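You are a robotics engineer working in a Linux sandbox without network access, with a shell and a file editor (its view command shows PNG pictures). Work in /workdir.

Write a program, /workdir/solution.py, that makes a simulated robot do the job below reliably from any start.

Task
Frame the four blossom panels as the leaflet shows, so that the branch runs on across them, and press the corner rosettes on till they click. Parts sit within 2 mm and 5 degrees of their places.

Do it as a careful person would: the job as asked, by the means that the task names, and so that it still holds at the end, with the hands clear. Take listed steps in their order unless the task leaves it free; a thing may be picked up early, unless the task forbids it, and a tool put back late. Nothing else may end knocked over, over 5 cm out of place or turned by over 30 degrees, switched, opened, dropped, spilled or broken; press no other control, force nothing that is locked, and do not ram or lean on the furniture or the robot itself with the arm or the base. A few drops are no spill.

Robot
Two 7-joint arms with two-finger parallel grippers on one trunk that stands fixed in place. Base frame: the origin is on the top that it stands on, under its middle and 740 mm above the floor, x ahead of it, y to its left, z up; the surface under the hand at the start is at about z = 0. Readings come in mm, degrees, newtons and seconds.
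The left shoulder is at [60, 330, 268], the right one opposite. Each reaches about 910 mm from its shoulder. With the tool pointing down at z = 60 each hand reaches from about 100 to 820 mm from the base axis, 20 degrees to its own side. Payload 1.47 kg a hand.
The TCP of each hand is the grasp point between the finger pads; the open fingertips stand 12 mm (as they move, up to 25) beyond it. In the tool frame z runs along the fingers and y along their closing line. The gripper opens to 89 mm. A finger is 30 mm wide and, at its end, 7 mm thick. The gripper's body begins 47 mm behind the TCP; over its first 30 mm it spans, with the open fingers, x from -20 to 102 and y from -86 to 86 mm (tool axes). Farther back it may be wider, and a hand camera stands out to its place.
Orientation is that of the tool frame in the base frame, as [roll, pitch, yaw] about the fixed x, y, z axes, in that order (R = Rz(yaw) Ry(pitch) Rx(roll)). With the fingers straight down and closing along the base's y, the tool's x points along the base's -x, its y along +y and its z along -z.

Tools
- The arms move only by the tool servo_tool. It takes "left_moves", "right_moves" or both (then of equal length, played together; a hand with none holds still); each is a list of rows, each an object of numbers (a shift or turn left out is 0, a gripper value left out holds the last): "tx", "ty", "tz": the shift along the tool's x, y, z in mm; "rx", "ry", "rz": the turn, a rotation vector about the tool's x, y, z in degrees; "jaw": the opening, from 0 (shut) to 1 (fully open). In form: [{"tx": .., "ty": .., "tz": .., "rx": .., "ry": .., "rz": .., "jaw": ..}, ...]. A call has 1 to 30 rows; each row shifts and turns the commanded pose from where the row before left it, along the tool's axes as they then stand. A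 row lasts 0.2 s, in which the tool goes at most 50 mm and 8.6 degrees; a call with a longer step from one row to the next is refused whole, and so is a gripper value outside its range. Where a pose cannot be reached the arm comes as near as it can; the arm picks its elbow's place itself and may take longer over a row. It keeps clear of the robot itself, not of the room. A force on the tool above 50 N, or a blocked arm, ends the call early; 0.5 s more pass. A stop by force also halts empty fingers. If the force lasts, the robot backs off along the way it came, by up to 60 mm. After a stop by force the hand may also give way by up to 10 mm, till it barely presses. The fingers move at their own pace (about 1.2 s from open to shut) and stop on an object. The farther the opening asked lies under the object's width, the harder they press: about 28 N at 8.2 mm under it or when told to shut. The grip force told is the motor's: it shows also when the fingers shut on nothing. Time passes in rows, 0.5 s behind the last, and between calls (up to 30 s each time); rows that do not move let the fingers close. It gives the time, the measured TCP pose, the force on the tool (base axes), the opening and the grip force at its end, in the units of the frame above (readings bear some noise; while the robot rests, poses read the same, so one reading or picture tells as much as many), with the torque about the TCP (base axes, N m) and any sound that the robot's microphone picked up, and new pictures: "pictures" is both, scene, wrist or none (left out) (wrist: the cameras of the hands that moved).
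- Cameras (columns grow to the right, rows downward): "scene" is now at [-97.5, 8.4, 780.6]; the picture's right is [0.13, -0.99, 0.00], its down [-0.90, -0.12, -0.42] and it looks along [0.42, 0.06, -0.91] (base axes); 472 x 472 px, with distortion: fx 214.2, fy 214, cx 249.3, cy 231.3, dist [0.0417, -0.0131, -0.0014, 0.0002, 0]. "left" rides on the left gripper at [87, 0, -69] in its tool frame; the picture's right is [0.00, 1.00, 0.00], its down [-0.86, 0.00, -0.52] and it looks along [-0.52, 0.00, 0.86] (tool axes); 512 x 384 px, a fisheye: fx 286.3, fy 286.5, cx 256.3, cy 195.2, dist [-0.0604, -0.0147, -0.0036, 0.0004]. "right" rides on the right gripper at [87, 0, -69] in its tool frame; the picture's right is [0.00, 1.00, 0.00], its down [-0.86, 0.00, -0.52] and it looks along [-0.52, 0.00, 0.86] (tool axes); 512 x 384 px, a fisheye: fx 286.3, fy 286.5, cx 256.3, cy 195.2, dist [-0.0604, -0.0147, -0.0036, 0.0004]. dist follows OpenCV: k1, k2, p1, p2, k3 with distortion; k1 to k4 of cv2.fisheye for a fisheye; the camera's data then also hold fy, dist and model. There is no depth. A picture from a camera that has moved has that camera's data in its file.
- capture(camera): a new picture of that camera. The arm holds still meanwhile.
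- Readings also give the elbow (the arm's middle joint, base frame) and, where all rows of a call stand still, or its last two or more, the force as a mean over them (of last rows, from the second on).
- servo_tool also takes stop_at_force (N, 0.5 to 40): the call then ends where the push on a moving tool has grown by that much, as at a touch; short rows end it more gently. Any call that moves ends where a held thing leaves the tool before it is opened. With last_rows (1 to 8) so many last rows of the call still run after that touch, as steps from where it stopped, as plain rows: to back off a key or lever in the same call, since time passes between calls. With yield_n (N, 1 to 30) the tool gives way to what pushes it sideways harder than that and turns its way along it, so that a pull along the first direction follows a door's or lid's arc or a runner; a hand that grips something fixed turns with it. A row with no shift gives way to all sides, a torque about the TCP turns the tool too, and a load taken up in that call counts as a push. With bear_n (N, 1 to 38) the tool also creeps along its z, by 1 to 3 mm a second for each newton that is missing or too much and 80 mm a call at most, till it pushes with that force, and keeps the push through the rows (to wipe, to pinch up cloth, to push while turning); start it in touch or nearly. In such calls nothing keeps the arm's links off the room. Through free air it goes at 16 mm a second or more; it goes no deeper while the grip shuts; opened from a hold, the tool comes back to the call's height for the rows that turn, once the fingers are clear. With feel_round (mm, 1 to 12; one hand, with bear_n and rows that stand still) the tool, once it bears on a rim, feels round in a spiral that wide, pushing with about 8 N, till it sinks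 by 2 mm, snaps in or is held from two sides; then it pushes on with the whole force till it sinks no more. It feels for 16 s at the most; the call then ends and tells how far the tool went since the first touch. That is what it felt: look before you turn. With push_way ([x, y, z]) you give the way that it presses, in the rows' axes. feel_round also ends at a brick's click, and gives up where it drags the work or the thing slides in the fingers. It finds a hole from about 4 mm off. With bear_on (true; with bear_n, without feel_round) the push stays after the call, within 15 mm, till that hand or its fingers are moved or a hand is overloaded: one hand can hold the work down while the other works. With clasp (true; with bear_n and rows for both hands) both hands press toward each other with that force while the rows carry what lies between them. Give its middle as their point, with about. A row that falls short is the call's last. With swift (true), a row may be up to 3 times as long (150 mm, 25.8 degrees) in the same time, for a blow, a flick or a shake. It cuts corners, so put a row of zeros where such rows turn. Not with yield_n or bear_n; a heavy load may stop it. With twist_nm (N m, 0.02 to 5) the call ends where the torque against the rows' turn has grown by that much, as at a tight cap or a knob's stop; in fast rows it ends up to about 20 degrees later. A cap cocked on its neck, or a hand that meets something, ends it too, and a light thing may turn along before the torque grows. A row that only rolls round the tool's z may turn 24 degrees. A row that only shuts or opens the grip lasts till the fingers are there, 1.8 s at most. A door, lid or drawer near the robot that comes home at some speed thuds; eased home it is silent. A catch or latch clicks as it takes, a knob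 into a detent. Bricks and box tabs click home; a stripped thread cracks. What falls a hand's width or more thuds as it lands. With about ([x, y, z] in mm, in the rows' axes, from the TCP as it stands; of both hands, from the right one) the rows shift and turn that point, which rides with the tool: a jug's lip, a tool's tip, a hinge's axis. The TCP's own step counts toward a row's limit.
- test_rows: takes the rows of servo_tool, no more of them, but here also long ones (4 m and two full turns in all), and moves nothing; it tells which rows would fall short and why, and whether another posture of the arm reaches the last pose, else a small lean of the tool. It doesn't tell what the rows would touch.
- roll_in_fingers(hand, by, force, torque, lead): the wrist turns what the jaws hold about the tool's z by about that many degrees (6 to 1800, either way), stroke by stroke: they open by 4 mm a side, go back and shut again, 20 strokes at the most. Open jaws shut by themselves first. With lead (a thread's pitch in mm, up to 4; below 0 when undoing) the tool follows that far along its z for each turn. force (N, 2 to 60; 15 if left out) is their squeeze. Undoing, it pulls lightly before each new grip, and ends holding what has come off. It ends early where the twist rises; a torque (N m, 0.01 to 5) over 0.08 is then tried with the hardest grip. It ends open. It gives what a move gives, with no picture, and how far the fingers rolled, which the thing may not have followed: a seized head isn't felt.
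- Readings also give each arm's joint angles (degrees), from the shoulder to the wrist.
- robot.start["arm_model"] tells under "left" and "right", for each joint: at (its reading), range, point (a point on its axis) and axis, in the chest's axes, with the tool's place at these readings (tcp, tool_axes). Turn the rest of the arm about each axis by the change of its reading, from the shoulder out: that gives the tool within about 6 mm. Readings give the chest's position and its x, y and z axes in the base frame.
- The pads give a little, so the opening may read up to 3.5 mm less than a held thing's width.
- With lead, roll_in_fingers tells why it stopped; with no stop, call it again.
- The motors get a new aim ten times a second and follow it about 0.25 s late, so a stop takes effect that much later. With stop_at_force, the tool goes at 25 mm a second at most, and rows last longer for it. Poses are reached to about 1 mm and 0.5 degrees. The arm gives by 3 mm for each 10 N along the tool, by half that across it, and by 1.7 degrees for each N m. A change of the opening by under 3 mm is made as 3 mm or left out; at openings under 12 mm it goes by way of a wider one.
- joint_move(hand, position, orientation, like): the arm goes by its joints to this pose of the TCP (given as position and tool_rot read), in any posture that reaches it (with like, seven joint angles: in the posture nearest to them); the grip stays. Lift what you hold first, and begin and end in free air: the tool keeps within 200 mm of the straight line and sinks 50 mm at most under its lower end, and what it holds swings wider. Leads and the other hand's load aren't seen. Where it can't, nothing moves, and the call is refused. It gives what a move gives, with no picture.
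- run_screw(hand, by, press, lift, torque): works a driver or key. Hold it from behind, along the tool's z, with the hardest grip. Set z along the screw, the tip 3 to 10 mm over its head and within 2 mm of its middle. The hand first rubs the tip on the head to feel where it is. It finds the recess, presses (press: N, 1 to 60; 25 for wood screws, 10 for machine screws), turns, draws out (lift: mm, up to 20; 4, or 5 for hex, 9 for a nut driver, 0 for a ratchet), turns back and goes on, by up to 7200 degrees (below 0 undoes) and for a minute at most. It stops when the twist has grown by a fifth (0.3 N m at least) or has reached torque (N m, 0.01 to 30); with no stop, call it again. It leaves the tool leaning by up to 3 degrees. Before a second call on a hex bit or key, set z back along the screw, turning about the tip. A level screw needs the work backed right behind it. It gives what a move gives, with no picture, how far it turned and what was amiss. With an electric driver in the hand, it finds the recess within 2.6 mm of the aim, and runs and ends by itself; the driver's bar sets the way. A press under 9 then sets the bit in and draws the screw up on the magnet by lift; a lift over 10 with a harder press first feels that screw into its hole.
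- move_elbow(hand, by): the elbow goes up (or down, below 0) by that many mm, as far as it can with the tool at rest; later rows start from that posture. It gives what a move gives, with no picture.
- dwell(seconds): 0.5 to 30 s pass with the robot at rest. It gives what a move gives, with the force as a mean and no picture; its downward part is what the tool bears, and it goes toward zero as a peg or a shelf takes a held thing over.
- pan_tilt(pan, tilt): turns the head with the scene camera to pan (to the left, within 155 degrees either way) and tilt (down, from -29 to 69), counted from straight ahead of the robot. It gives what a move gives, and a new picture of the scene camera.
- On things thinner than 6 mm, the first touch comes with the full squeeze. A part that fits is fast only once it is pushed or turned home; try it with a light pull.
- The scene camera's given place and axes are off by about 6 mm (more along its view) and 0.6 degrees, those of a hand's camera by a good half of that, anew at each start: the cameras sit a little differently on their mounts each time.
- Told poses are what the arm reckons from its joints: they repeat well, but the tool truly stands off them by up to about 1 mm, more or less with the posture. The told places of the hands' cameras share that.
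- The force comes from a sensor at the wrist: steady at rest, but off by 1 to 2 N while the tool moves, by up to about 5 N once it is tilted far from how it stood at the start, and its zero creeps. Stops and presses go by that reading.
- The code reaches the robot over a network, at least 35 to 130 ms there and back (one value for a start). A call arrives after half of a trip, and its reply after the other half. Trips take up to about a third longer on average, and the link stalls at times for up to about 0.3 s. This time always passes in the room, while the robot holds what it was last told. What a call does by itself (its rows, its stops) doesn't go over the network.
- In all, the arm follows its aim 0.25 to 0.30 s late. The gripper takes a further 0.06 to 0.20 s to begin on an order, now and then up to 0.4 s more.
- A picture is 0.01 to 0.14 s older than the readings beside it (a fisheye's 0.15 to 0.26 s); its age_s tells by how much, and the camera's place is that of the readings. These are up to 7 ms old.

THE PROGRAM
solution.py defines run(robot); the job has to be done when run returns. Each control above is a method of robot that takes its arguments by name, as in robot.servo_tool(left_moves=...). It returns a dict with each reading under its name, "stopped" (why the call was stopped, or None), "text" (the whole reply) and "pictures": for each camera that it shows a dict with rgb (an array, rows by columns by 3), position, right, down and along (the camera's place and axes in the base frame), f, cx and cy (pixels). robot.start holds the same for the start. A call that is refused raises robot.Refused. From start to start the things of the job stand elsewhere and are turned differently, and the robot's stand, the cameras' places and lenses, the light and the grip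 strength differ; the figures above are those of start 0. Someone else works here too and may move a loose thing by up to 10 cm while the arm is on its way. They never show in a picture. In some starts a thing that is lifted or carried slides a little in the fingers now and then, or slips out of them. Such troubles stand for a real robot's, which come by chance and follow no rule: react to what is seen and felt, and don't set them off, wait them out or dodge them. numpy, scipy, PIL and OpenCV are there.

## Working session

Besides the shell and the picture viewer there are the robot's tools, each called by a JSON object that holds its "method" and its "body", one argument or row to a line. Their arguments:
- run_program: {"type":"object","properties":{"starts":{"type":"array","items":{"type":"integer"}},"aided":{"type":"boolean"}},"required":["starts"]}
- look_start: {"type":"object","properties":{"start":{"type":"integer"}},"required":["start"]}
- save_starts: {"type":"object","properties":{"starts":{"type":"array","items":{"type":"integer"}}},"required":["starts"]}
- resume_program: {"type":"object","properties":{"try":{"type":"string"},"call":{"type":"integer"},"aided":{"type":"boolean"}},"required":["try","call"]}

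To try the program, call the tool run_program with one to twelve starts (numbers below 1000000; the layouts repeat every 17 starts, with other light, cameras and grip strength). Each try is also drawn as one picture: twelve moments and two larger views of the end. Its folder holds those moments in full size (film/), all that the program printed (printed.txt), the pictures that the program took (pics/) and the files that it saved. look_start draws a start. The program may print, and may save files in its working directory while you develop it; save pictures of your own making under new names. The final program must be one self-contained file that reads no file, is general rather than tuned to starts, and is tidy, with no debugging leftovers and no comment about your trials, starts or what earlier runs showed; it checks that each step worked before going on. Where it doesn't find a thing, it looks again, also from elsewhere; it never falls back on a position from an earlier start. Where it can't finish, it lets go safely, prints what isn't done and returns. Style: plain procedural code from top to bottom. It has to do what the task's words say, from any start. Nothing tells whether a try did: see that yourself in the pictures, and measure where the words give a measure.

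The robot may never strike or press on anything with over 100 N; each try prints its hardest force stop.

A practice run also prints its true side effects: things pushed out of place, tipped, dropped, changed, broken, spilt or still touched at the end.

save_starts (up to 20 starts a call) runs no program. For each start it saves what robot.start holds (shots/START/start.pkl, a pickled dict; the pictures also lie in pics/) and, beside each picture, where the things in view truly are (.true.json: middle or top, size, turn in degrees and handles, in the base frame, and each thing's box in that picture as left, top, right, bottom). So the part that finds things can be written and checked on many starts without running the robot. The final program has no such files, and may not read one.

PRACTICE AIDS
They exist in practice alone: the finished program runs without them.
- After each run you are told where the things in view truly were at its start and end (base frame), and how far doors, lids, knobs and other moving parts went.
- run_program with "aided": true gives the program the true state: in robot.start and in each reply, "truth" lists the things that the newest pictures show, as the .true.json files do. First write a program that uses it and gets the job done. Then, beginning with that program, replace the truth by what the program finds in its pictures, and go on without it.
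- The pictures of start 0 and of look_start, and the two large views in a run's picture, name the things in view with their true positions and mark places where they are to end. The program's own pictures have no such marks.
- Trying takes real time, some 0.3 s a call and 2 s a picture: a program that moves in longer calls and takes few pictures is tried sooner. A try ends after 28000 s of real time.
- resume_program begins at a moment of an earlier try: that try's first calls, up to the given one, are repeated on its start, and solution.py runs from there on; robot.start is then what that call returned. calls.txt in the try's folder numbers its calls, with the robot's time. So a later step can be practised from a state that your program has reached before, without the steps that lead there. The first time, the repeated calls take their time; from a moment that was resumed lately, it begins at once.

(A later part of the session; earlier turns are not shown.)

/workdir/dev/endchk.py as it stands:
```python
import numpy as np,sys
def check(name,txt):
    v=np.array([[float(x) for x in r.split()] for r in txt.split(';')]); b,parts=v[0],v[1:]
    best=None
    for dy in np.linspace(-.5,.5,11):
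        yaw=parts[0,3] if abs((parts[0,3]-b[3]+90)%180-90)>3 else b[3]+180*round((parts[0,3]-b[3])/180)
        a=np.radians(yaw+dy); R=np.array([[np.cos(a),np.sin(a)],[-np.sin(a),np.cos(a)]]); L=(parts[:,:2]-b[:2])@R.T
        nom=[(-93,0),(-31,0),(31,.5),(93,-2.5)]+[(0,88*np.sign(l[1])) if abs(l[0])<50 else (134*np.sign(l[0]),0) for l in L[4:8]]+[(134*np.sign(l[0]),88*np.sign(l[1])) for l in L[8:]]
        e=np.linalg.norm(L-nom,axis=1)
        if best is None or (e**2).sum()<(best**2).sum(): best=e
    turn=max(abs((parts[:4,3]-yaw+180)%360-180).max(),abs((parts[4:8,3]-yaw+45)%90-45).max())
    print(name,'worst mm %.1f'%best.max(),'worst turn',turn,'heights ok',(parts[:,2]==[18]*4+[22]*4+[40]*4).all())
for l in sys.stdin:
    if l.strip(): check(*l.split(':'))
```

{"method": "run_program", "body": {
  "starts": [270,271,272,273,274,275,276,277,278,279,280,281]
}}

```text
start 270: the program ran to its end; ended at 768 s after 548 calls; force stops 0; side effects: none; picture: runs/080_start270/film.png
truly, at the start (base frame, mm): frame back board middle [341.0, -5.0, 20.0], turned 95.0 degrees; white blossom panel middle [531.0, -380.0, 9.0], turned -176.0 degrees; pink blossom panel middle [391.0, -473.0, 9.0], turned 73.0 degrees; red blossom panel middle [502.0, -66.0, 9.0], turned 9.0 degrees; blue blossom panel middle [353.0, -299.0, 9.0], turned -63.0 degrees; long gilt moulding middle [351.0, 207.0, 10.0], turned 3.0 degrees; short gilt moulding middle [397.0, 327.0, 10.0], turned 0.0 degrees; long gilt moulding middle [400.0, 274.0, 10.0], turned 0.0 degrees; short gilt moulding middle [366.0, 390.0, 10.0], turned 178.0 degrees; corner rosette middle [232.0, -442.0, 8.0], turned 106.0 degrees; corner rosette middle [129.0, -18.0, 8.0], turned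 51.0 degrees; corner rosette middle [529.0, -233.0, 8.0], turned -69.0 degrees; corner rosette middle [478.0, -194.0, 8.0], turned -89.0 degrees; leaflet middle [667.0, 84.0, 133.0], turned -91.0 degrees
truly, at the end (base frame, mm): frame back board middle [341.0, -5.0, 20.0], turned 95.0 degrees; white blossom panel middle [333.0, 88.0, 18.0], turned -85.0 degrees; pink blossom panel middle [338.0, 26.0, 18.0], turned -85.0 degrees; red blossom panel middle [344.0, -36.0, 18.0], turned -85.0 degrees; blue blossom panel middle [346.0, -98.0, 18.0], turned -85.0 degrees; long gilt moulding middle [253.0, -12.0, 22.0], turned -85.0 degrees; short gilt moulding middle [329.0, 129.0, 22.0], turned 5.0 degrees; long gilt moulding middle [429.0, 2.0, 22.0], turned -85.0 degrees; short gilt moulding middle [353.0, -139.0, 22.0], turned -175.0 degrees; corner rosette middle [265.0, -146.0, 40.0], turned -176.0 degrees; corner rosette middle [418.0, 136.0, 40.0], turned 95.0 degrees; corner rosette middle [242.0, 121.0, 40.0], turned 4.0 degrees; corner rosette middle [440.0, -131.0, 40.0], turned -85.0 degrees

start 271: the program ran to its end; ended at 1184 s after 794 calls; force stops 0; side effects: none; picture: runs/080_start271/film.png
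truly, at the start (base frame, mm): frame back board middle [276.0, 19.0, 20.0], turned -12.0 degrees; white blossom panel middle [482.0, -297.0, 9.0], turned 94.0 degrees; pink blossom panel middle [210.0, -188.0, 9.0], turned -89.0 degrees; red blossom panel middle [616.0, -153.0, 9.0], turned 79.0 degrees; blue blossom panel middle [248.0, -408.0, 9.0], turned -166.0 degrees; long gilt moulding middle [397.0, 197.0, 10.0], turned 174.0 degrees; short gilt moulding middle [423.0, 337.0, 10.0], turned 3.0 degrees; long gilt moulding middle [399.0, 262.0, 10.0], turned 2.0 degrees; short gilt moulding middle [379.0, 442.0, 10.0], turned -148.0 degrees; corner rosette middle [405.0, -507.0, 8.0], turned -136.0 degrees; corner rosette middle [370.0, -277.0, 8.0], turned 0.0 degrees; corner rosette middle [380.0, -422.0, 8.0], turned -114.0 degrees; corner rosette middle [555.0, -413.0, 8.0], turned 9.0 degrees; leaflet middle [664.0, 113.0, 133.0], turned -91.0 degrees
truly, at the end (base frame, mm): frame back board middle [276.0, 19.0, 20.0], turned -12.0 degrees; white blossom panel middle [185.0, 38.0, 18.0], turned -12.0 degrees; pink blossom panel middle [245.0, 25.0, 18.0], turned -12.0 degrees; red blossom panel middle [306.0, 13.0, 18.0], turned -12.0 degrees; blue blossom panel middle [367.0, -3.0, 18.0], turned -12.0 degrees; long gilt moulding middle [258.0, -67.0, 22.0], turned 168.0 degrees; short gilt moulding middle [145.0, 46.0, 22.0], turned 78.0 degrees; long gilt moulding middle [295.0, 105.0, 22.0], turned -12.0 degrees; short gilt moulding middle [407.0, -9.0, 22.0], turned 78.0 degrees; corner rosette middle [163.0, 133.0, 40.0], turned -56.0 degrees; corner rosette middle [389.0, -95.0, 40.0], turned 32.0 degrees; corner rosette middle [425.0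, 77.0, 40.0], turned -56.0 degrees; corner rosette middle [126.0, -39.0, 40.0], turned 33.0 degrees
Trouble: the panel does not lie in its seat
Trouble: the fingers met something above the long
Trouble: stopped in row 3 (left hand): the held thing left the tool; the commanded pose is now the measured one

start 272: the program ran to its end; ended at 1561 s after 1044 calls; force stops 0; side effects: none; picture: runs/080_start272/film.png
truly, at the start (base frame, mm): frame back board middle [266.0, 78.0, 20.0], turned -93.0 degrees; white blossom panel middle [507.0, -244.0, 9.0], turned -65.0 degrees; pink blossom panel middle [294.0, -148.0, 9.0], turned -101.0 degrees; red blossom panel middle [458.0, 55.0, 9.0], turned -4.0 degrees; blue blossom panel middle [487.0, -407.0, 9.0], turned 150.0 degrees; long gilt moulding middle [302.0, 278.0, 10.0], turned -3.0 degrees; short gilt moulding middle [351.0, 408.0, 10.0], turned 180.0 degrees; long gilt moulding middle [274.0, 360.0, 10.0], turned -3.0 degrees; short gilt moulding middle [339.0, 559.0, 10.0], turned 98.0 degrees; corner rosette middle [270.0, -314.0, 8.0], turned 31.0 degrees; corner rosette middle [63.0, -172.0, 8.0], turned -54.0 degrees; corner rosette middle [159.0, -206.0, 8.0], turned -160.0 degrees; corner rosette middle [331.0, -226.0, 8.0], turned 110.0 degrees; leaflet middle [665.0, 125.0, 133.0], turned -89.0 degrees
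truly, at the end (base frame, mm): frame back board middle [264.0, 78.0, 20.0], turned -93.0 degrees; white blossom panel middle [270.0, 171.0, 18.0], turned -93.0 degrees; pink blossom panel middle [266.0, 109.0, 18.0], turned -93.0 degrees; red blossom panel middle [263.0, 47.0, 18.0], turned -93.0 degrees; blue blossom panel middle [256.0, -14.0, 18.0], turned -93.0 degrees; long gilt moulding middle [352.0, 73.0, 22.0], turned -93.0 degrees; short gilt moulding middle [256.0, -55.0, 22.0], turned 177.0 degrees; long gilt moulding middle [176.0, 83.0, 22.0], turned -93.0 degrees; short gilt moulding middle [272.0, 212.0, 22.0], turned -3.0 degrees; corner rosette middle [344.0, -61.0, 40.0], turned 42.0 degrees; corner rosette middle [184.0, 217.0, 40.0], turned 177.0 degrees; corner rosette middle [359.0, 207.0, 40.0], turned 131.0 degrees; corner rosette middle [168.0, -51.0, 40.0], turned 86.0 degrees
Trouble: stopped in row 5 (right hand): the held thing left the tool; the commanded pose is now the measured one

start 273: the program ran to its end; ended at 1499 s after 969 calls; force stops 0; side effects: none; picture: runs/080_start273/film.png
truly, at the start (base frame, mm): frame back board middle [330.0, 150.0, 20.0], turned -90.0 degrees; white blossom panel middle [441.0, -141.0, 9.0], turned 83.0 degrees; pink blossom panel middle [237.0, -82.0, 9.0], turned -61.0 degrees; red blossom panel middle [435.0, -52.0, 9.0], turned 84.0 degrees; blue blossom panel middle [254.0, -214.0, 9.0], turned -94.0 degrees; long gilt moulding middle [302.0, 346.0, 10.0], turned 7.0 degrees; short gilt moulding middle [373.0, 597.0, 10.0], turned -12.0 degrees; long gilt moulding middle [247.0, 443.0, 10.0], turned -13.0 degrees; short gilt moulding middle [308.0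, 531.0, 10.0], turned 2.0 degrees; corner rosette middle [572.0, -201.0, 8.0], turned 155.0 degrees; corner rosette middle [124.0, 34.0, 8.0], turned -116.0 degrees; corner rosette middle [219.0, -339.0, 8.0], turned 140.0 degrees; corner rosette middle [358.0, -278.0, 8.0], turned 89.0 degrees; leaflet middle [618.0, 207.0, 133.0], turned -91.0 degrees
truly, at the end (base frame, mm): frame back board middle [330.0, 150.0, 20.0], turned -90.0 degrees; white blossom panel middle [331.0, 243.0, 18.0], turned -90.0 degrees; pink blossom panel middle [330.0, 181.0, 18.0], turned -90.0 degrees; red blossom panel middle [330.0, 120.0, 18.0], turned -90.0 degrees; blue blossom panel middle [327.0, 57.0, 18.0], turned -90.0 degrees; long gilt moulding middle [418.0, 150.0, 22.0], turned -90.0 degrees; short gilt moulding middle [330.0, 284.0, 22.0], turned 0.0 degrees; long gilt moulding middle [242.0, 150.0, 22.0], turned -90.0 degrees; short gilt moulding middle [330.0, 16.0, 22.0], turned 180.0 degrees; corner rosette middle [242.0, 284.0, 40.0], turned -88.0 degrees; corner rosette middle [242.0, 16.0, 40.0], turned -136.0 degrees; corner rosette middle [418.0, 284.0, 40.0], turned 93.0 degrees; corner rosette middle [418.0, 16.0, 40.0], turned 179.0 degrees
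Trouble: stopped in row 7 (left hand): the held thing left the tool; the commanded pose is now the measured one
Trouble: stopped in row 9 (right hand): the held thing left the tool; the commanded pose is now the measured one

start 274: the program ran to its end; ended at 1061 s after 770 calls; force stops 0; side effects: none; picture: runs/080_start274/film.png
truly, at the start (base frame, mm): frame back board middle [341.0, 110.0, 20.0], turned 26.0 degrees; white blossom panel middle [394.0, -420.0, 9.0], turned -143.0 degrees; pink blossom panel middle [253.0, -101.0, 9.0], turned -87.0 degrees; red blossom panel middle [559.0, -193.0, 9.0], turned 75.0 degrees; blue blossom panel middle [349.0, -191.0, 9.0], turned -100.0 degrees; long gilt moulding middle [338.0, 309.0, 10.0], turned 2.0 degrees; short gilt moulding middle [380.0, 416.0, 10.0], turned 0.0 degrees; long gilt moulding middle [409.0, 369.0, 10.0], turned -1.0 degrees; short gilt moulding middle [409.0, 509.0, 10.0], turned -179.0 degrees; corner rosette middle [224.0, -221.0, 8.0], turned 158.0 degrees; corner rosette middle [360.0, -281.0, 8.0], turned -87.0 degrees; corner rosette middle [139.0, -256.0, 8.0], turned 124.0 degrees; corner rosette middle [526.0, -298.0, 8.0], turned 87.0 degrees; leaflet middle [659.0, 88.0, 133.0], turned -92.0 degrees
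truly, at the end (base frame, mm): frame back board middle [341.0, 109.0, 20.0], turned 26.0 degrees; white blossom panel middle [425.0, 150.0, 18.0], turned -154.0 degrees; pink blossom panel middle [370.0, 122.0, 18.0], turned -154.0 degrees; red blossom panel middle [313.0, 94.0, 18.0], turned -154.0 degrees; blue blossom panel middle [256.0, 71.0, 18.0], turned -154.0 degrees; long gilt moulding middle [380.0, 29.0, 22.0], turned 26.0 degrees; short gilt moulding middle [462.0, 167.0, 22.0], turned -64.0 degrees; long gilt moulding middle [303.0, 188.0, 22.0], turned 26.0 degrees; short gilt moulding middle [221.0, 50.0, 22.0], turned 116.0 degrees; corner rosette middle [259.0, -29.0, 40.0], turned -154.0 degrees; corner rosette middle [182.0, 130.0, 40.0], turned -18.0 degrees; corner rosette middle [500.0, 88.0, 40.0], turned 162.0 degrees; corner rosette middle [424.0, 246.0, 40.0], turned 116.0 degrees
Trouble: the panel does not sit in the fingers as it should

start 275: the program ran to its end; ended at 872 s after 632 calls; force stops 0; side effects: none; picture: runs/080_start275/film.png
truly, at the start (base frame, mm): frame back board middle [331.0, -13.0, 20.0], turned -14.0 degrees; white blossom panel middle [477.0, -487.0, 9.0], turned -111.0 degrees; pink blossom panel middle [250.0, -224.0, 9.0], turned -62.0 degrees; red blossom panel middle [425.0, -218.0, 9.0], turned 87.0 degrees; blue blossom panel middle [526.0, -329.0, 9.0], turned 129.0 degrees; long gilt moulding middle [341.0, 179.0, 10.0], turned -3.0 degrees; short gilt moulding middle [385.0, 464.0, 10.0], turned -17.0 degrees; long gilt moulding middle [297.0, 254.0, 10.0], turned 8.0 degrees; short gilt moulding middle [394.0, 349.0, 10.0], turned 8.0 degrees; corner rosette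 middle [282.0, -312.0, 8.0], turned -149.0 degrees; corner rosette middle [408.0, -291.0, 8.0], turned 89.0 degrees; corner rosette middle [600.0, -229.0, 8.0], turned -73.0 degrees; corner rosette middle [349.0, -346.0, 8.0], turned -58.0 degrees; leaflet middle [663.0, 58.0, 133.0], turned -90.0 degrees
truly, at the end (base frame, mm): frame back board middle [331.0, -13.0, 20.0], turned -14.0 degrees; white blossom panel middle [241.0, 9.0, 18.0], turned -14.0 degrees; pink blossom panel middle [301.0, -5.0, 18.0], turned -14.0 degrees; red blossom panel middle [361.0, -19.0, 18.0], turned -14.0 degrees; blue blossom panel middle [421.0, -38.0, 18.0], turned -14.0 degrees; long gilt moulding middle [310.0, -99.0, 22.0], turned -14.0 degrees; short gilt moulding middle [201.0, 19.0, 22.0], turned -104.0 degrees; long gilt moulding middle [352.0, 73.0, 22.0], turned 166.0 degrees; short gilt moulding middle [462.0, -45.0, 22.0], turned -104.0 degrees; corner rosette middle [180.0, -66.0, 40.0], turned -148.0 degrees; corner rosette middle [482.0, 40.0, 40.0], turned 120.0 degrees; corner rosette middle [222.0, 105.0, 40.0], turned -12.0 degrees; corner rosette middle [440.0, -131.0, 40.0], turned -58.0 degrees
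Trouble: the panel is not where it was

start 276: the program ran to its end; ended at 1287 s after 886 calls; force stops 0; side effects: none; picture: runs/080_start276/film.png
truly, at the start (base frame, mm): frame back board middle [284.0, -49.0, 20.0], turned -1.0 degrees; white blossom panel middle [650.0, -335.0, 9.0], turned -147.0 degrees; pink blossom panel middle [169.0, -242.0, 9.0], turned -176.0 degrees; red blossom panel middle [286.0, -576.0, 9.0], turned -104.0 degrees; blue blossom panel middle [92.0, -539.0, 9.0], turned 147.0 degrees; long gilt moulding middle [401.0, 115.0, 10.0], turned 1.0 degrees; short gilt moulding middle [404.0, 258.0, 10.0], turned 4.0 degrees; long gilt moulding middle [379.0, 164.0, 10.0], turned -2.0 degrees; short gilt moulding middle [348.0, 380.0, 10.0], turned -3.0 degrees; corner rosette middle [348.0, -206.0, 8.0], turned -88.0 degrees; corner rosette middle [337.0, -466.0, 8.0], turned -90.0 degrees; corner rosette middle [135.0, -412.0, 8.0], turned 130.0 degrees; corner rosette middle [351.0, -291.0, 8.0], turned 53.0 degrees; leaflet middle [667.0, -20.0, 133.0], turned -92.0 degrees
truly, at the end (base frame, mm): frame back board middle [285.0, -52.0, 20.0], turned -1.0 degrees; white blossom panel middle [377.0, -53.0, 18.0], turned 179.0 degrees; pink blossom panel middle [315.0, -53.0, 18.0], turned 179.0 degrees; red blossom panel middle [253.0, -51.0, 18.0], turned 179.0 degrees; blue blossom panel middle [191.0, -47.0, 18.0], turned 179.0 degrees; long gilt moulding middle [286.0, 37.0, 22.0], turned -1.0 degrees; short gilt moulding middle [419.0, -54.0, 22.0], turned 89.0 degrees; long gilt moulding middle [283.0, -140.0, 22.0], turned -1.0 degrees; short gilt moulding middle [151.0, -49.0,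 22.0], turned -91.0 degrees; corner rosette middle [417.0, -142.0, 40.0], turned -92.0 degrees; corner rosette middle [152.0, 39.0, 40.0], turned 0.0 degrees; corner rosette middle [149.0, -137.0, 40.0], turned 179.0 degrees; corner rosette middle [420.0, 34.0, 40.0], turned 133.0 degrees
Trouble: stopped in row 5 (right hand): the held thing left the tool; the commanded pose is now the measured one
Trouble: the short will not go in

start 277: the program ran to its end; ended at 937 s after 658 calls; force stops 0; side effects: none; picture: runs/080_start277/film.png
truly, at the start (base frame, mm): frame back board middle [365.0, 200.0, 20.0], turned -175.0 degrees; white blossom panel middle [615.0, -208.0, 9.0], turned 96.0 degrees; pink blossom panel middle [285.0, -39.0, 9.0], turned -160.0 degrees; red blossom panel middle [534.0, -98.0, 9.0], turned 94.0 degrees; blue blossom panel middle [487.0, -381.0, 9.0], turned 95.0 degrees; long gilt moulding middle [406.0, 528.0, 10.0], turned -6.0 degrees; short gilt moulding middle [366.0, 425.0, 10.0], turned -2.0 degrees; long gilt moulding middle [356.0, 360.0, 10.0], turned -2.0 degrees; short gilt moulding middle [397.0, 469.0, 10.0], turned 0.0 degrees; corner rosette middle [203.0, -300.0, 8.0], turned 91.0 degrees; corner rosette middle [340.0, -227.0, 8.0], turned 11.0 degrees; corner rosette middle [207.0, -119.0, 8.0], turned 35.0 degrees; corner rosette middle [229.0, -186.0, 8.0], turned 45.0 degrees; leaflet middle [666.0, 169.0, 133.0], turned -90.0 degrees
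truly, at the end (base frame, mm): frame back board middle [365.0, 200.0, 20.0], turned -174.0 degrees; white blossom panel middle [457.0, 210.0, 18.0], turned -174.0 degrees; pink blossom panel middle [395.0, 203.0, 18.0], turned -174.0 degrees; red blossom panel middle [334.0, 197.0, 18.0], turned -174.0 degrees; blue blossom panel middle [272.0, 194.0, 18.0], turned -174.0 degrees; long gilt moulding middle [356.0, 288.0, 22.0], turned 6.0 degrees; short gilt moulding middle [498.0, 215.0, 22.0], turned -84.0 degrees; long gilt moulding middle [374.0, 112.0, 22.0], turned 6.0 degrees; short gilt moulding middle [231.0, 186.0, 22.0], turned -84.0 degrees; corner rosette middle [489.0, 302.0, 40.0], turned 141.0 degrees; corner rosette middle [507.0, 127.0, 40.0], turned 6.0 degrees; corner rosette middle [241.0, 99.0, 40.0], turned 51.0 degrees; corner rosette middle [222.0, 274.0, 40.0], turned -83.0 degrees
Trouble: the fingers met something above the short

start 278: the program ran to its end; ended at 874 s after 664 calls; force stops 0; side effects: none; picture: runs/080_start278/film.png
truly, at the start (base frame, mm): frame back board middle [396.0, 244.0, 20.0], turned -2.0 degrees; white blossom panel middle [401.0, -122.0, 9.0], turned -32.0 degrees; pink blossom panel middle [562.0, -208.0, 9.0], turned -169.0 degrees; red blossom panel middle [364.0, 62.0, 9.0], turned -128.0 degrees; blue blossom panel middle [149.0, -43.0, 9.0], turned -92.0 degrees; long gilt moulding middle [255.0, 402.0, 10.0], turned 0.0 degrees; short gilt moulding middle [388.0, 517.0, 10.0], turned 0.0 degrees; long gilt moulding middle [267.0, 455.0, 10.0], turned -4.0 degrees; short gilt moulding middle [304.0, 576.0, 10.0], turned -175.0 degrees; corner rosette middle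 [179.0, 115.0, 8.0], turned 110.0 degrees; corner rosette middle [281.0, -276.0, 8.0], turned 16.0 degrees; corner rosette middle [218.0, -280.0, 8.0], turned -7.0 degrees; corner rosette middle [187.0, -200.0, 8.0], turned 3.0 degrees; leaflet middle [669.0, 219.0, 133.0], turned -91.0 degrees
truly, at the end (base frame, mm): frame back board middle [395.0, 244.0, 20.0], turned -2.0 degrees; white blossom panel middle [488.0, 241.0, 18.0], turned 178.0 degrees; pink blossom panel middle [426.0, 243.0, 18.0], turned 178.0 degrees; red blossom panel middle [365.0, 244.0, 18.0], turned 178.0 degrees; blue blossom panel middle [303.0, 249.0, 18.0], turned 178.0 degrees; long gilt moulding middle [398.0, 332.0, 22.0], turned -2.0 degrees; short gilt moulding middle [529.0, 239.0, 22.0], turned -92.0 degrees; long gilt moulding middle [392.0, 155.0, 22.0], turned -2.0 degrees; short gilt moulding middle [261.0, 247.0, 22.0], turned -92.0 degrees; corner rosette middle [258.0, 160.0, 40.0], turned 88.0 degrees; corner rosette middle [264.0, 336.0, 40.0], turned -2.0 degrees; corner rosette middle [532.0, 327.0, 40.0], turned 44.0 degrees; corner rosette middle [526.0, 151.0, 40.0], turned -48.0 degrees

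start 279: the program ran to its end; ended at 825 s after 615 calls; force stops 0; side effects: none; picture: runs/080_start279/film.png
truly, at the start (base frame, mm): frame back board middle [236.0, -114.0, 20.0], turned 153.0 degrees; white blossom panel middle [668.0, -325.0, 9.0], turned 80.0 degrees; pink blossom panel middle [253.0, -321.0, 9.0], turned -80.0 degrees; red blossom panel middle [458.0, -376.0, 9.0], turned 76.0 degrees; blue blossom panel middle [190.0, -489.0, 9.0], turned 166.0 degrees; long gilt moulding middle [389.0, 90.0, 10.0], turned -8.0 degrees; short gilt moulding middle [357.0, 235.0, 10.0], turned -2.0 degrees; long gilt moulding middle [388.0, 160.0, 10.0], turned 4.0 degrees; short gilt moulding middle [274.0, 385.0, 10.0], turned -134.0 degrees; corner rosette middle [446.0, -286.0, 8.0], turned 33.0 degrees; corner rosette middle [294.0, -480.0, 8.0], turned 82.0 degrees; corner rosette middle [271.0, -403.0, 8.0], turned -9.0 degrees; corner rosette middle [263.0, -543.0, 8.0], turned -142.0 degrees; leaflet middle [659.0, 16.0, 133.0], turned -90.0 degrees
truly, at the end (base frame, mm): frame back board middle [237.0, -114.0, 20.0], turned 153.0 degrees; white blossom panel middle [155.0, -72.0, 18.0], turned -27.0 degrees; pink blossom panel middle [210.0, -100.0, 18.0], turned -27.0 degrees; red blossom panel middle [265.0, -128.0, 18.0], turned -27.0 degrees; blue blossom panel middle [319.0, -159.0, 18.0], turned -27.0 degrees; long gilt moulding middle [277.0, -36.0, 22.0], turned -27.0 degrees; short gilt moulding middle [356.0, -175.0, 22.0], turned -117.0 degrees; long gilt moulding middle [197.0, -193.0, 22.0], turned -27.0 degrees; short gilt moulding middle [117.0, -53.0, 22.0], turned 63.0 degrees; corner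 rosette middle [158.0, 25.0, 40.0], turned 108.0 degrees; corner rosette middle [77.0, -131.0, 40.0], turned 107.0 degrees; corner rosette middle [316.0, -254.0, 40.0], turned 18.0 degrees; corner rosette middle [396.0, -97.0, 40.0], turned -72.0 degrees

start 280: the program ran to its end; ended at 1049 s after 702 calls; force stops 0; side effects: none; picture: runs/080_start280/film.png
truly, at the start (base frame, mm): frame back board middle [338.0, -43.0, 20.0], turned -88.0 degrees; white blossom panel middle [513.0, -287.0, 9.0], turned 85.0 degrees; pink blossom panel middle [109.0, -14.0, 9.0], turned 158.0 degrees; red blossom panel middle [499.0, -426.0, 9.0], turned -105.0 degrees; blue blossom panel middle [301.0, -265.0, 9.0], turned 102.0 degrees; long gilt moulding middle [286.0, 207.0, 10.0], turned -1.0 degrees; short gilt moulding middle [352.0, 317.0, 10.0], turned 1.0 degrees; long gilt moulding middle [310.0, 260.0, 10.0], turned 179.0 degrees; short gilt moulding middle [325.0, 455.0, 10.0], turned 136.0 degrees; corner rosette middle [392.0, -383.0, 8.0], turned -94.0 degrees; corner rosette middle [189.0, -214.0, 8.0], turned 127.0 degrees; corner rosette middle [485.0, -172.0, 8.0], turned 25.0 degrees; corner rosette middle [233.0, -416.0, 8.0], turned 162.0 degrees; leaflet middle [621.0, 118.0, 133.0], turned -90.0 degrees
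truly, at the end (base frame, mm): frame back board middle [339.0, -43.0, 20.0], turned -88.0 degrees; white blossom panel middle [336.0, 51.0, 18.0], turned -88.0 degrees; pink blossom panel middle [338.0, -11.0, 18.0], turned -88.0 degrees; red blossom panel middle [340.0, -74.0, 18.0], turned -88.0 degrees; blue blossom panel middle [339.0, -136.0, 18.0], turned -88.0 degrees; long gilt moulding middle [251.0, -45.0, 22.0], turned 92.0 degrees; short gilt moulding middle [334.0, 92.0, 22.0], turned 2.0 degrees; long gilt moulding middle [427.0, -40.0, 22.0], turned 92.0 degrees; short gilt moulding middle [344.0, -177.0, 22.0], turned -178.0 degrees; corner rosette middle [256.0, -180.0, 40.0], turned -43.0 degrees; corner rosette middle [422.0, 94.0, 40.0], turned 137.0 degrees; corner rosette middle [246.0, 88.0, 40.0], turned 91.0 degrees; corner rosette middle [432.0, -173.0, 40.0], turned -89.0 degrees
Trouble: stopped in row 5 (right hand): the held thing left the tool; the commanded pose is now the measured one

start 281: the program ran to its end; ended at 762 s after 554 calls; force stops 0; side effects: none; picture: runs/080_start281/film.png
truly, at the start (base frame, mm): frame back board middle [336.0, 272.0, 20.0], turned 91.0 degrees; white blossom panel middle [551.0, -98.0, 9.0], turned -61.0 degrees; pink blossom panel middle [266.0, -17.0, 9.0], turned 64.0 degrees; red blossom panel middle [509.0, 30.0, 9.0], turned 85.0 degrees; blue blossom panel middle [372.0, -170.0, 9.0], turned -32.0 degrees; long gilt moulding middle [309.0, 457.0, 10.0], turned 2.0 degrees; short gilt moulding middle [306.0, 582.0, 10.0], turned 1.0 degrees; long gilt moulding middle [312.0, 515.0, 10.0], turned 1.0 degrees; short gilt moulding middle [274.0, 703.0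, 10.0], turned -134.0 degrees; corner rosette middle [89.0, -96.0, 8.0], turned -76.0 degrees; corner rosette middle [239.0, -124.0, 8.0], turned 40.0 degrees; corner rosette middle [267.0, -181.0, 8.0], turned -14.0 degrees; corner rosette middle [141.0, -190.0, 8.0], turned -42.0 degrees; leaflet middle [612.0, 323.0, 133.0], turned -92.0 degrees
truly, at the end (base frame, mm): frame back board middle [336.0, 271.0, 20.0], turned 91.0 degrees; white blossom panel middle [334.0, 363.0, 18.0], turned -89.0 degrees; pink blossom panel middle [335.0, 301.0, 18.0], turned -89.0 degrees; red blossom panel middle [336.0, 240.0, 18.0], turned -89.0 degrees; blue blossom panel middle [335.0, 178.0, 18.0], turned -89.0 degrees; long gilt moulding middle [424.0, 272.0, 22.0], turned -89.0 degrees; short gilt moulding middle [337.0, 136.0, 22.0], turned 1.0 degrees; long gilt moulding middle [247.0, 269.0, 22.0], turned 91.0 degrees; short gilt moulding middle [334.0, 405.0, 22.0], turned -179.0 degrees; corner rosette middle [246.0, 404.0, 40.0], turned 0.0 degrees; corner rosette middle [422.0, 406.0, 40.0], turned 137.0 degrees; corner rosette middle [426.0, 138.0, 40.0], turned 45.0 degrees; corner rosette middle [250.0, 136.0, 40.0], turned -134.0 degrees
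```

```bash
cd /workdir && cat > /tmp/e80.txt <<'EOF'
270:341 -5 20 95;333 88 18 -85;338 26 18 -85;344 -36 18 -85;346 -98 18 -85;253 -12 22 -85;329 129 22 5;429 2 22 -85;353 -139 22 -175;265 -146 40 -176;418 136 40 95;242 121 40 4;440 -131 40 -85
271:276 19 20 -12;185 38 18 -12;245 25 18 -12;306 13 18 -12;367 -3 18 -12;258 -67 22 168;145 46 22 78;295 105 22 -12;407 -9 22 78;163 133 40 -56;389 -95 40 32;425 77 40 -56;126 -39 40 33
272:264 78 20 -93;270 171 18 -93;266 109 18 -93;263 47 18 -93;256 -14 18 -93;352 73 22 -93;256 -55 22 177;176 83 22 -93;272 212 22 -3;344 -61 40 42;184 217 40 177;359 207 40 131;168 -51 40 86
273:330 150 20 -90;331 243 18 -90;330 181 18 -90;330 120 18 -90;327 57 18 -90;418 150 22 -90;330 284 22 0;242 150 22 -90;330 16 22 180;242 284 40 -88;242 16 40 -136;418 284 40 93;418 16 40 179
274:341 109 20 26;425 150 18 -154;370 122 18 -154;313 94 18 -154;256 71 18 -154;380 29 22 26;462 167 22 -64;303 188 22 26;221 50 22 116;259 -29 40 -154;182 130 40 -18;500 88 40 162;424 246 40 116
275:331 -13 20 -14;241 9 18 -14;301 -5 18 -14;361 -19 18 -14;421 -38 18 -14;310 -99 22 -14;201 19 22 -104;352 73 22 166;462 -45 22 -104;180 -66 40 -148;482 40 40 120;222 105 40 -12;440 -131 40 -58
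276:285 -52 20 -1;377 -53 18 179;315 -53 18 179;253 -51 18 179;191 -47 18 179;286 37 22 -1;419 -54 22 89;283 -140 22 -1;151 -49 22 -91;417 -142 40 -92;152 39 40 0;149 -137 40 179;420 34 40 133
277:365 200 20 -174;457 210 18 -174;395 203 18 -174;334 197 18 -174;272 194 18 -174;356 288 22 6;498 215 22 -84;374 112 22 6;231 186 22 -84;489 302 40 141;507 127 40 6;241 99 40 51;222 274 40 -83
278:395 244 20 -2;488 241 18 178;426 243 18 178;365 244 18 178;303 249 18 178;398 332 22 -2;529 239 22 -92;392 155 22 -2;261 247 22 -92;258 160 40 88;264 336 40 -2;532 327 40 44;526 151 40 -48
279:237 -114 20 153;155 -72 18 -27;210 -100 18 -27;265 -128 18 -27;319 -159 18 -27;277 -36 22 -27;356 -175 22 -117;197 -193 22 -27;117 -53 22 63;158 25 40 108;77 -131 40 107;316 -254 40 18;396 -97 40 -72
280:339 -43 20 -88;336 51 18 -88;338 -11 18 -88;340 -74 18 -88;339 -136 18 -88;251 -45 22 92;334 92 22 2;427 -40 22 92;344 -177 22 -178;256 -180 40 -43;422 94 40 137;246 88 40 91;432 -173 40 -89
281:336 271 20 91;334 363 18 -89;335 301 18 -89;336 240 18 -89;335 178 18 -89;424 272 22 -89;337 136 22 1;247 269 22 91;334 405 22 -179;246 404 40 0;422 406 40 137;426 138 40 45;250 136 40 -134
EOF
sed -i 's/turn=max(abs((parts\[:4,3\]-yaw+180)%360-180).max(),/turn=max(abs((parts[8:,3]-yaw+22.5)%45-22.5).max(),abs((parts[:4,3]-yaw+180)%360-180).max(),/' dev/endchk.py; python3 dev/endchk.py < /tmp/e80.txt
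```

```text
270 worst mm 0.8 worst turn 1.0 heights ok True
271 worst mm 0.9 worst turn 1.0 heights ok True
272 worst mm 0.8 worst turn 1.0 heights ok True
273 worst mm 1.1 worst turn 3.0 heights ok True
274 worst mm 1.2 worst turn 1.0 heights ok True
275 worst mm 1.0 worst turn 2.0 heights ok True
276 worst mm 1.3 worst turn 1.0 heights ok True
277 worst mm 1.3 worst turn 1.0 heights ok True
278 worst mm 1.4 worst turn 1.0 heights ok True
279 worst mm 0.9 worst turn 1.0 heights ok True
280 worst mm 1.1 worst turn 1.0 heights ok True
281 worst mm 1.3 worst turn 1.0 heights ok True
```

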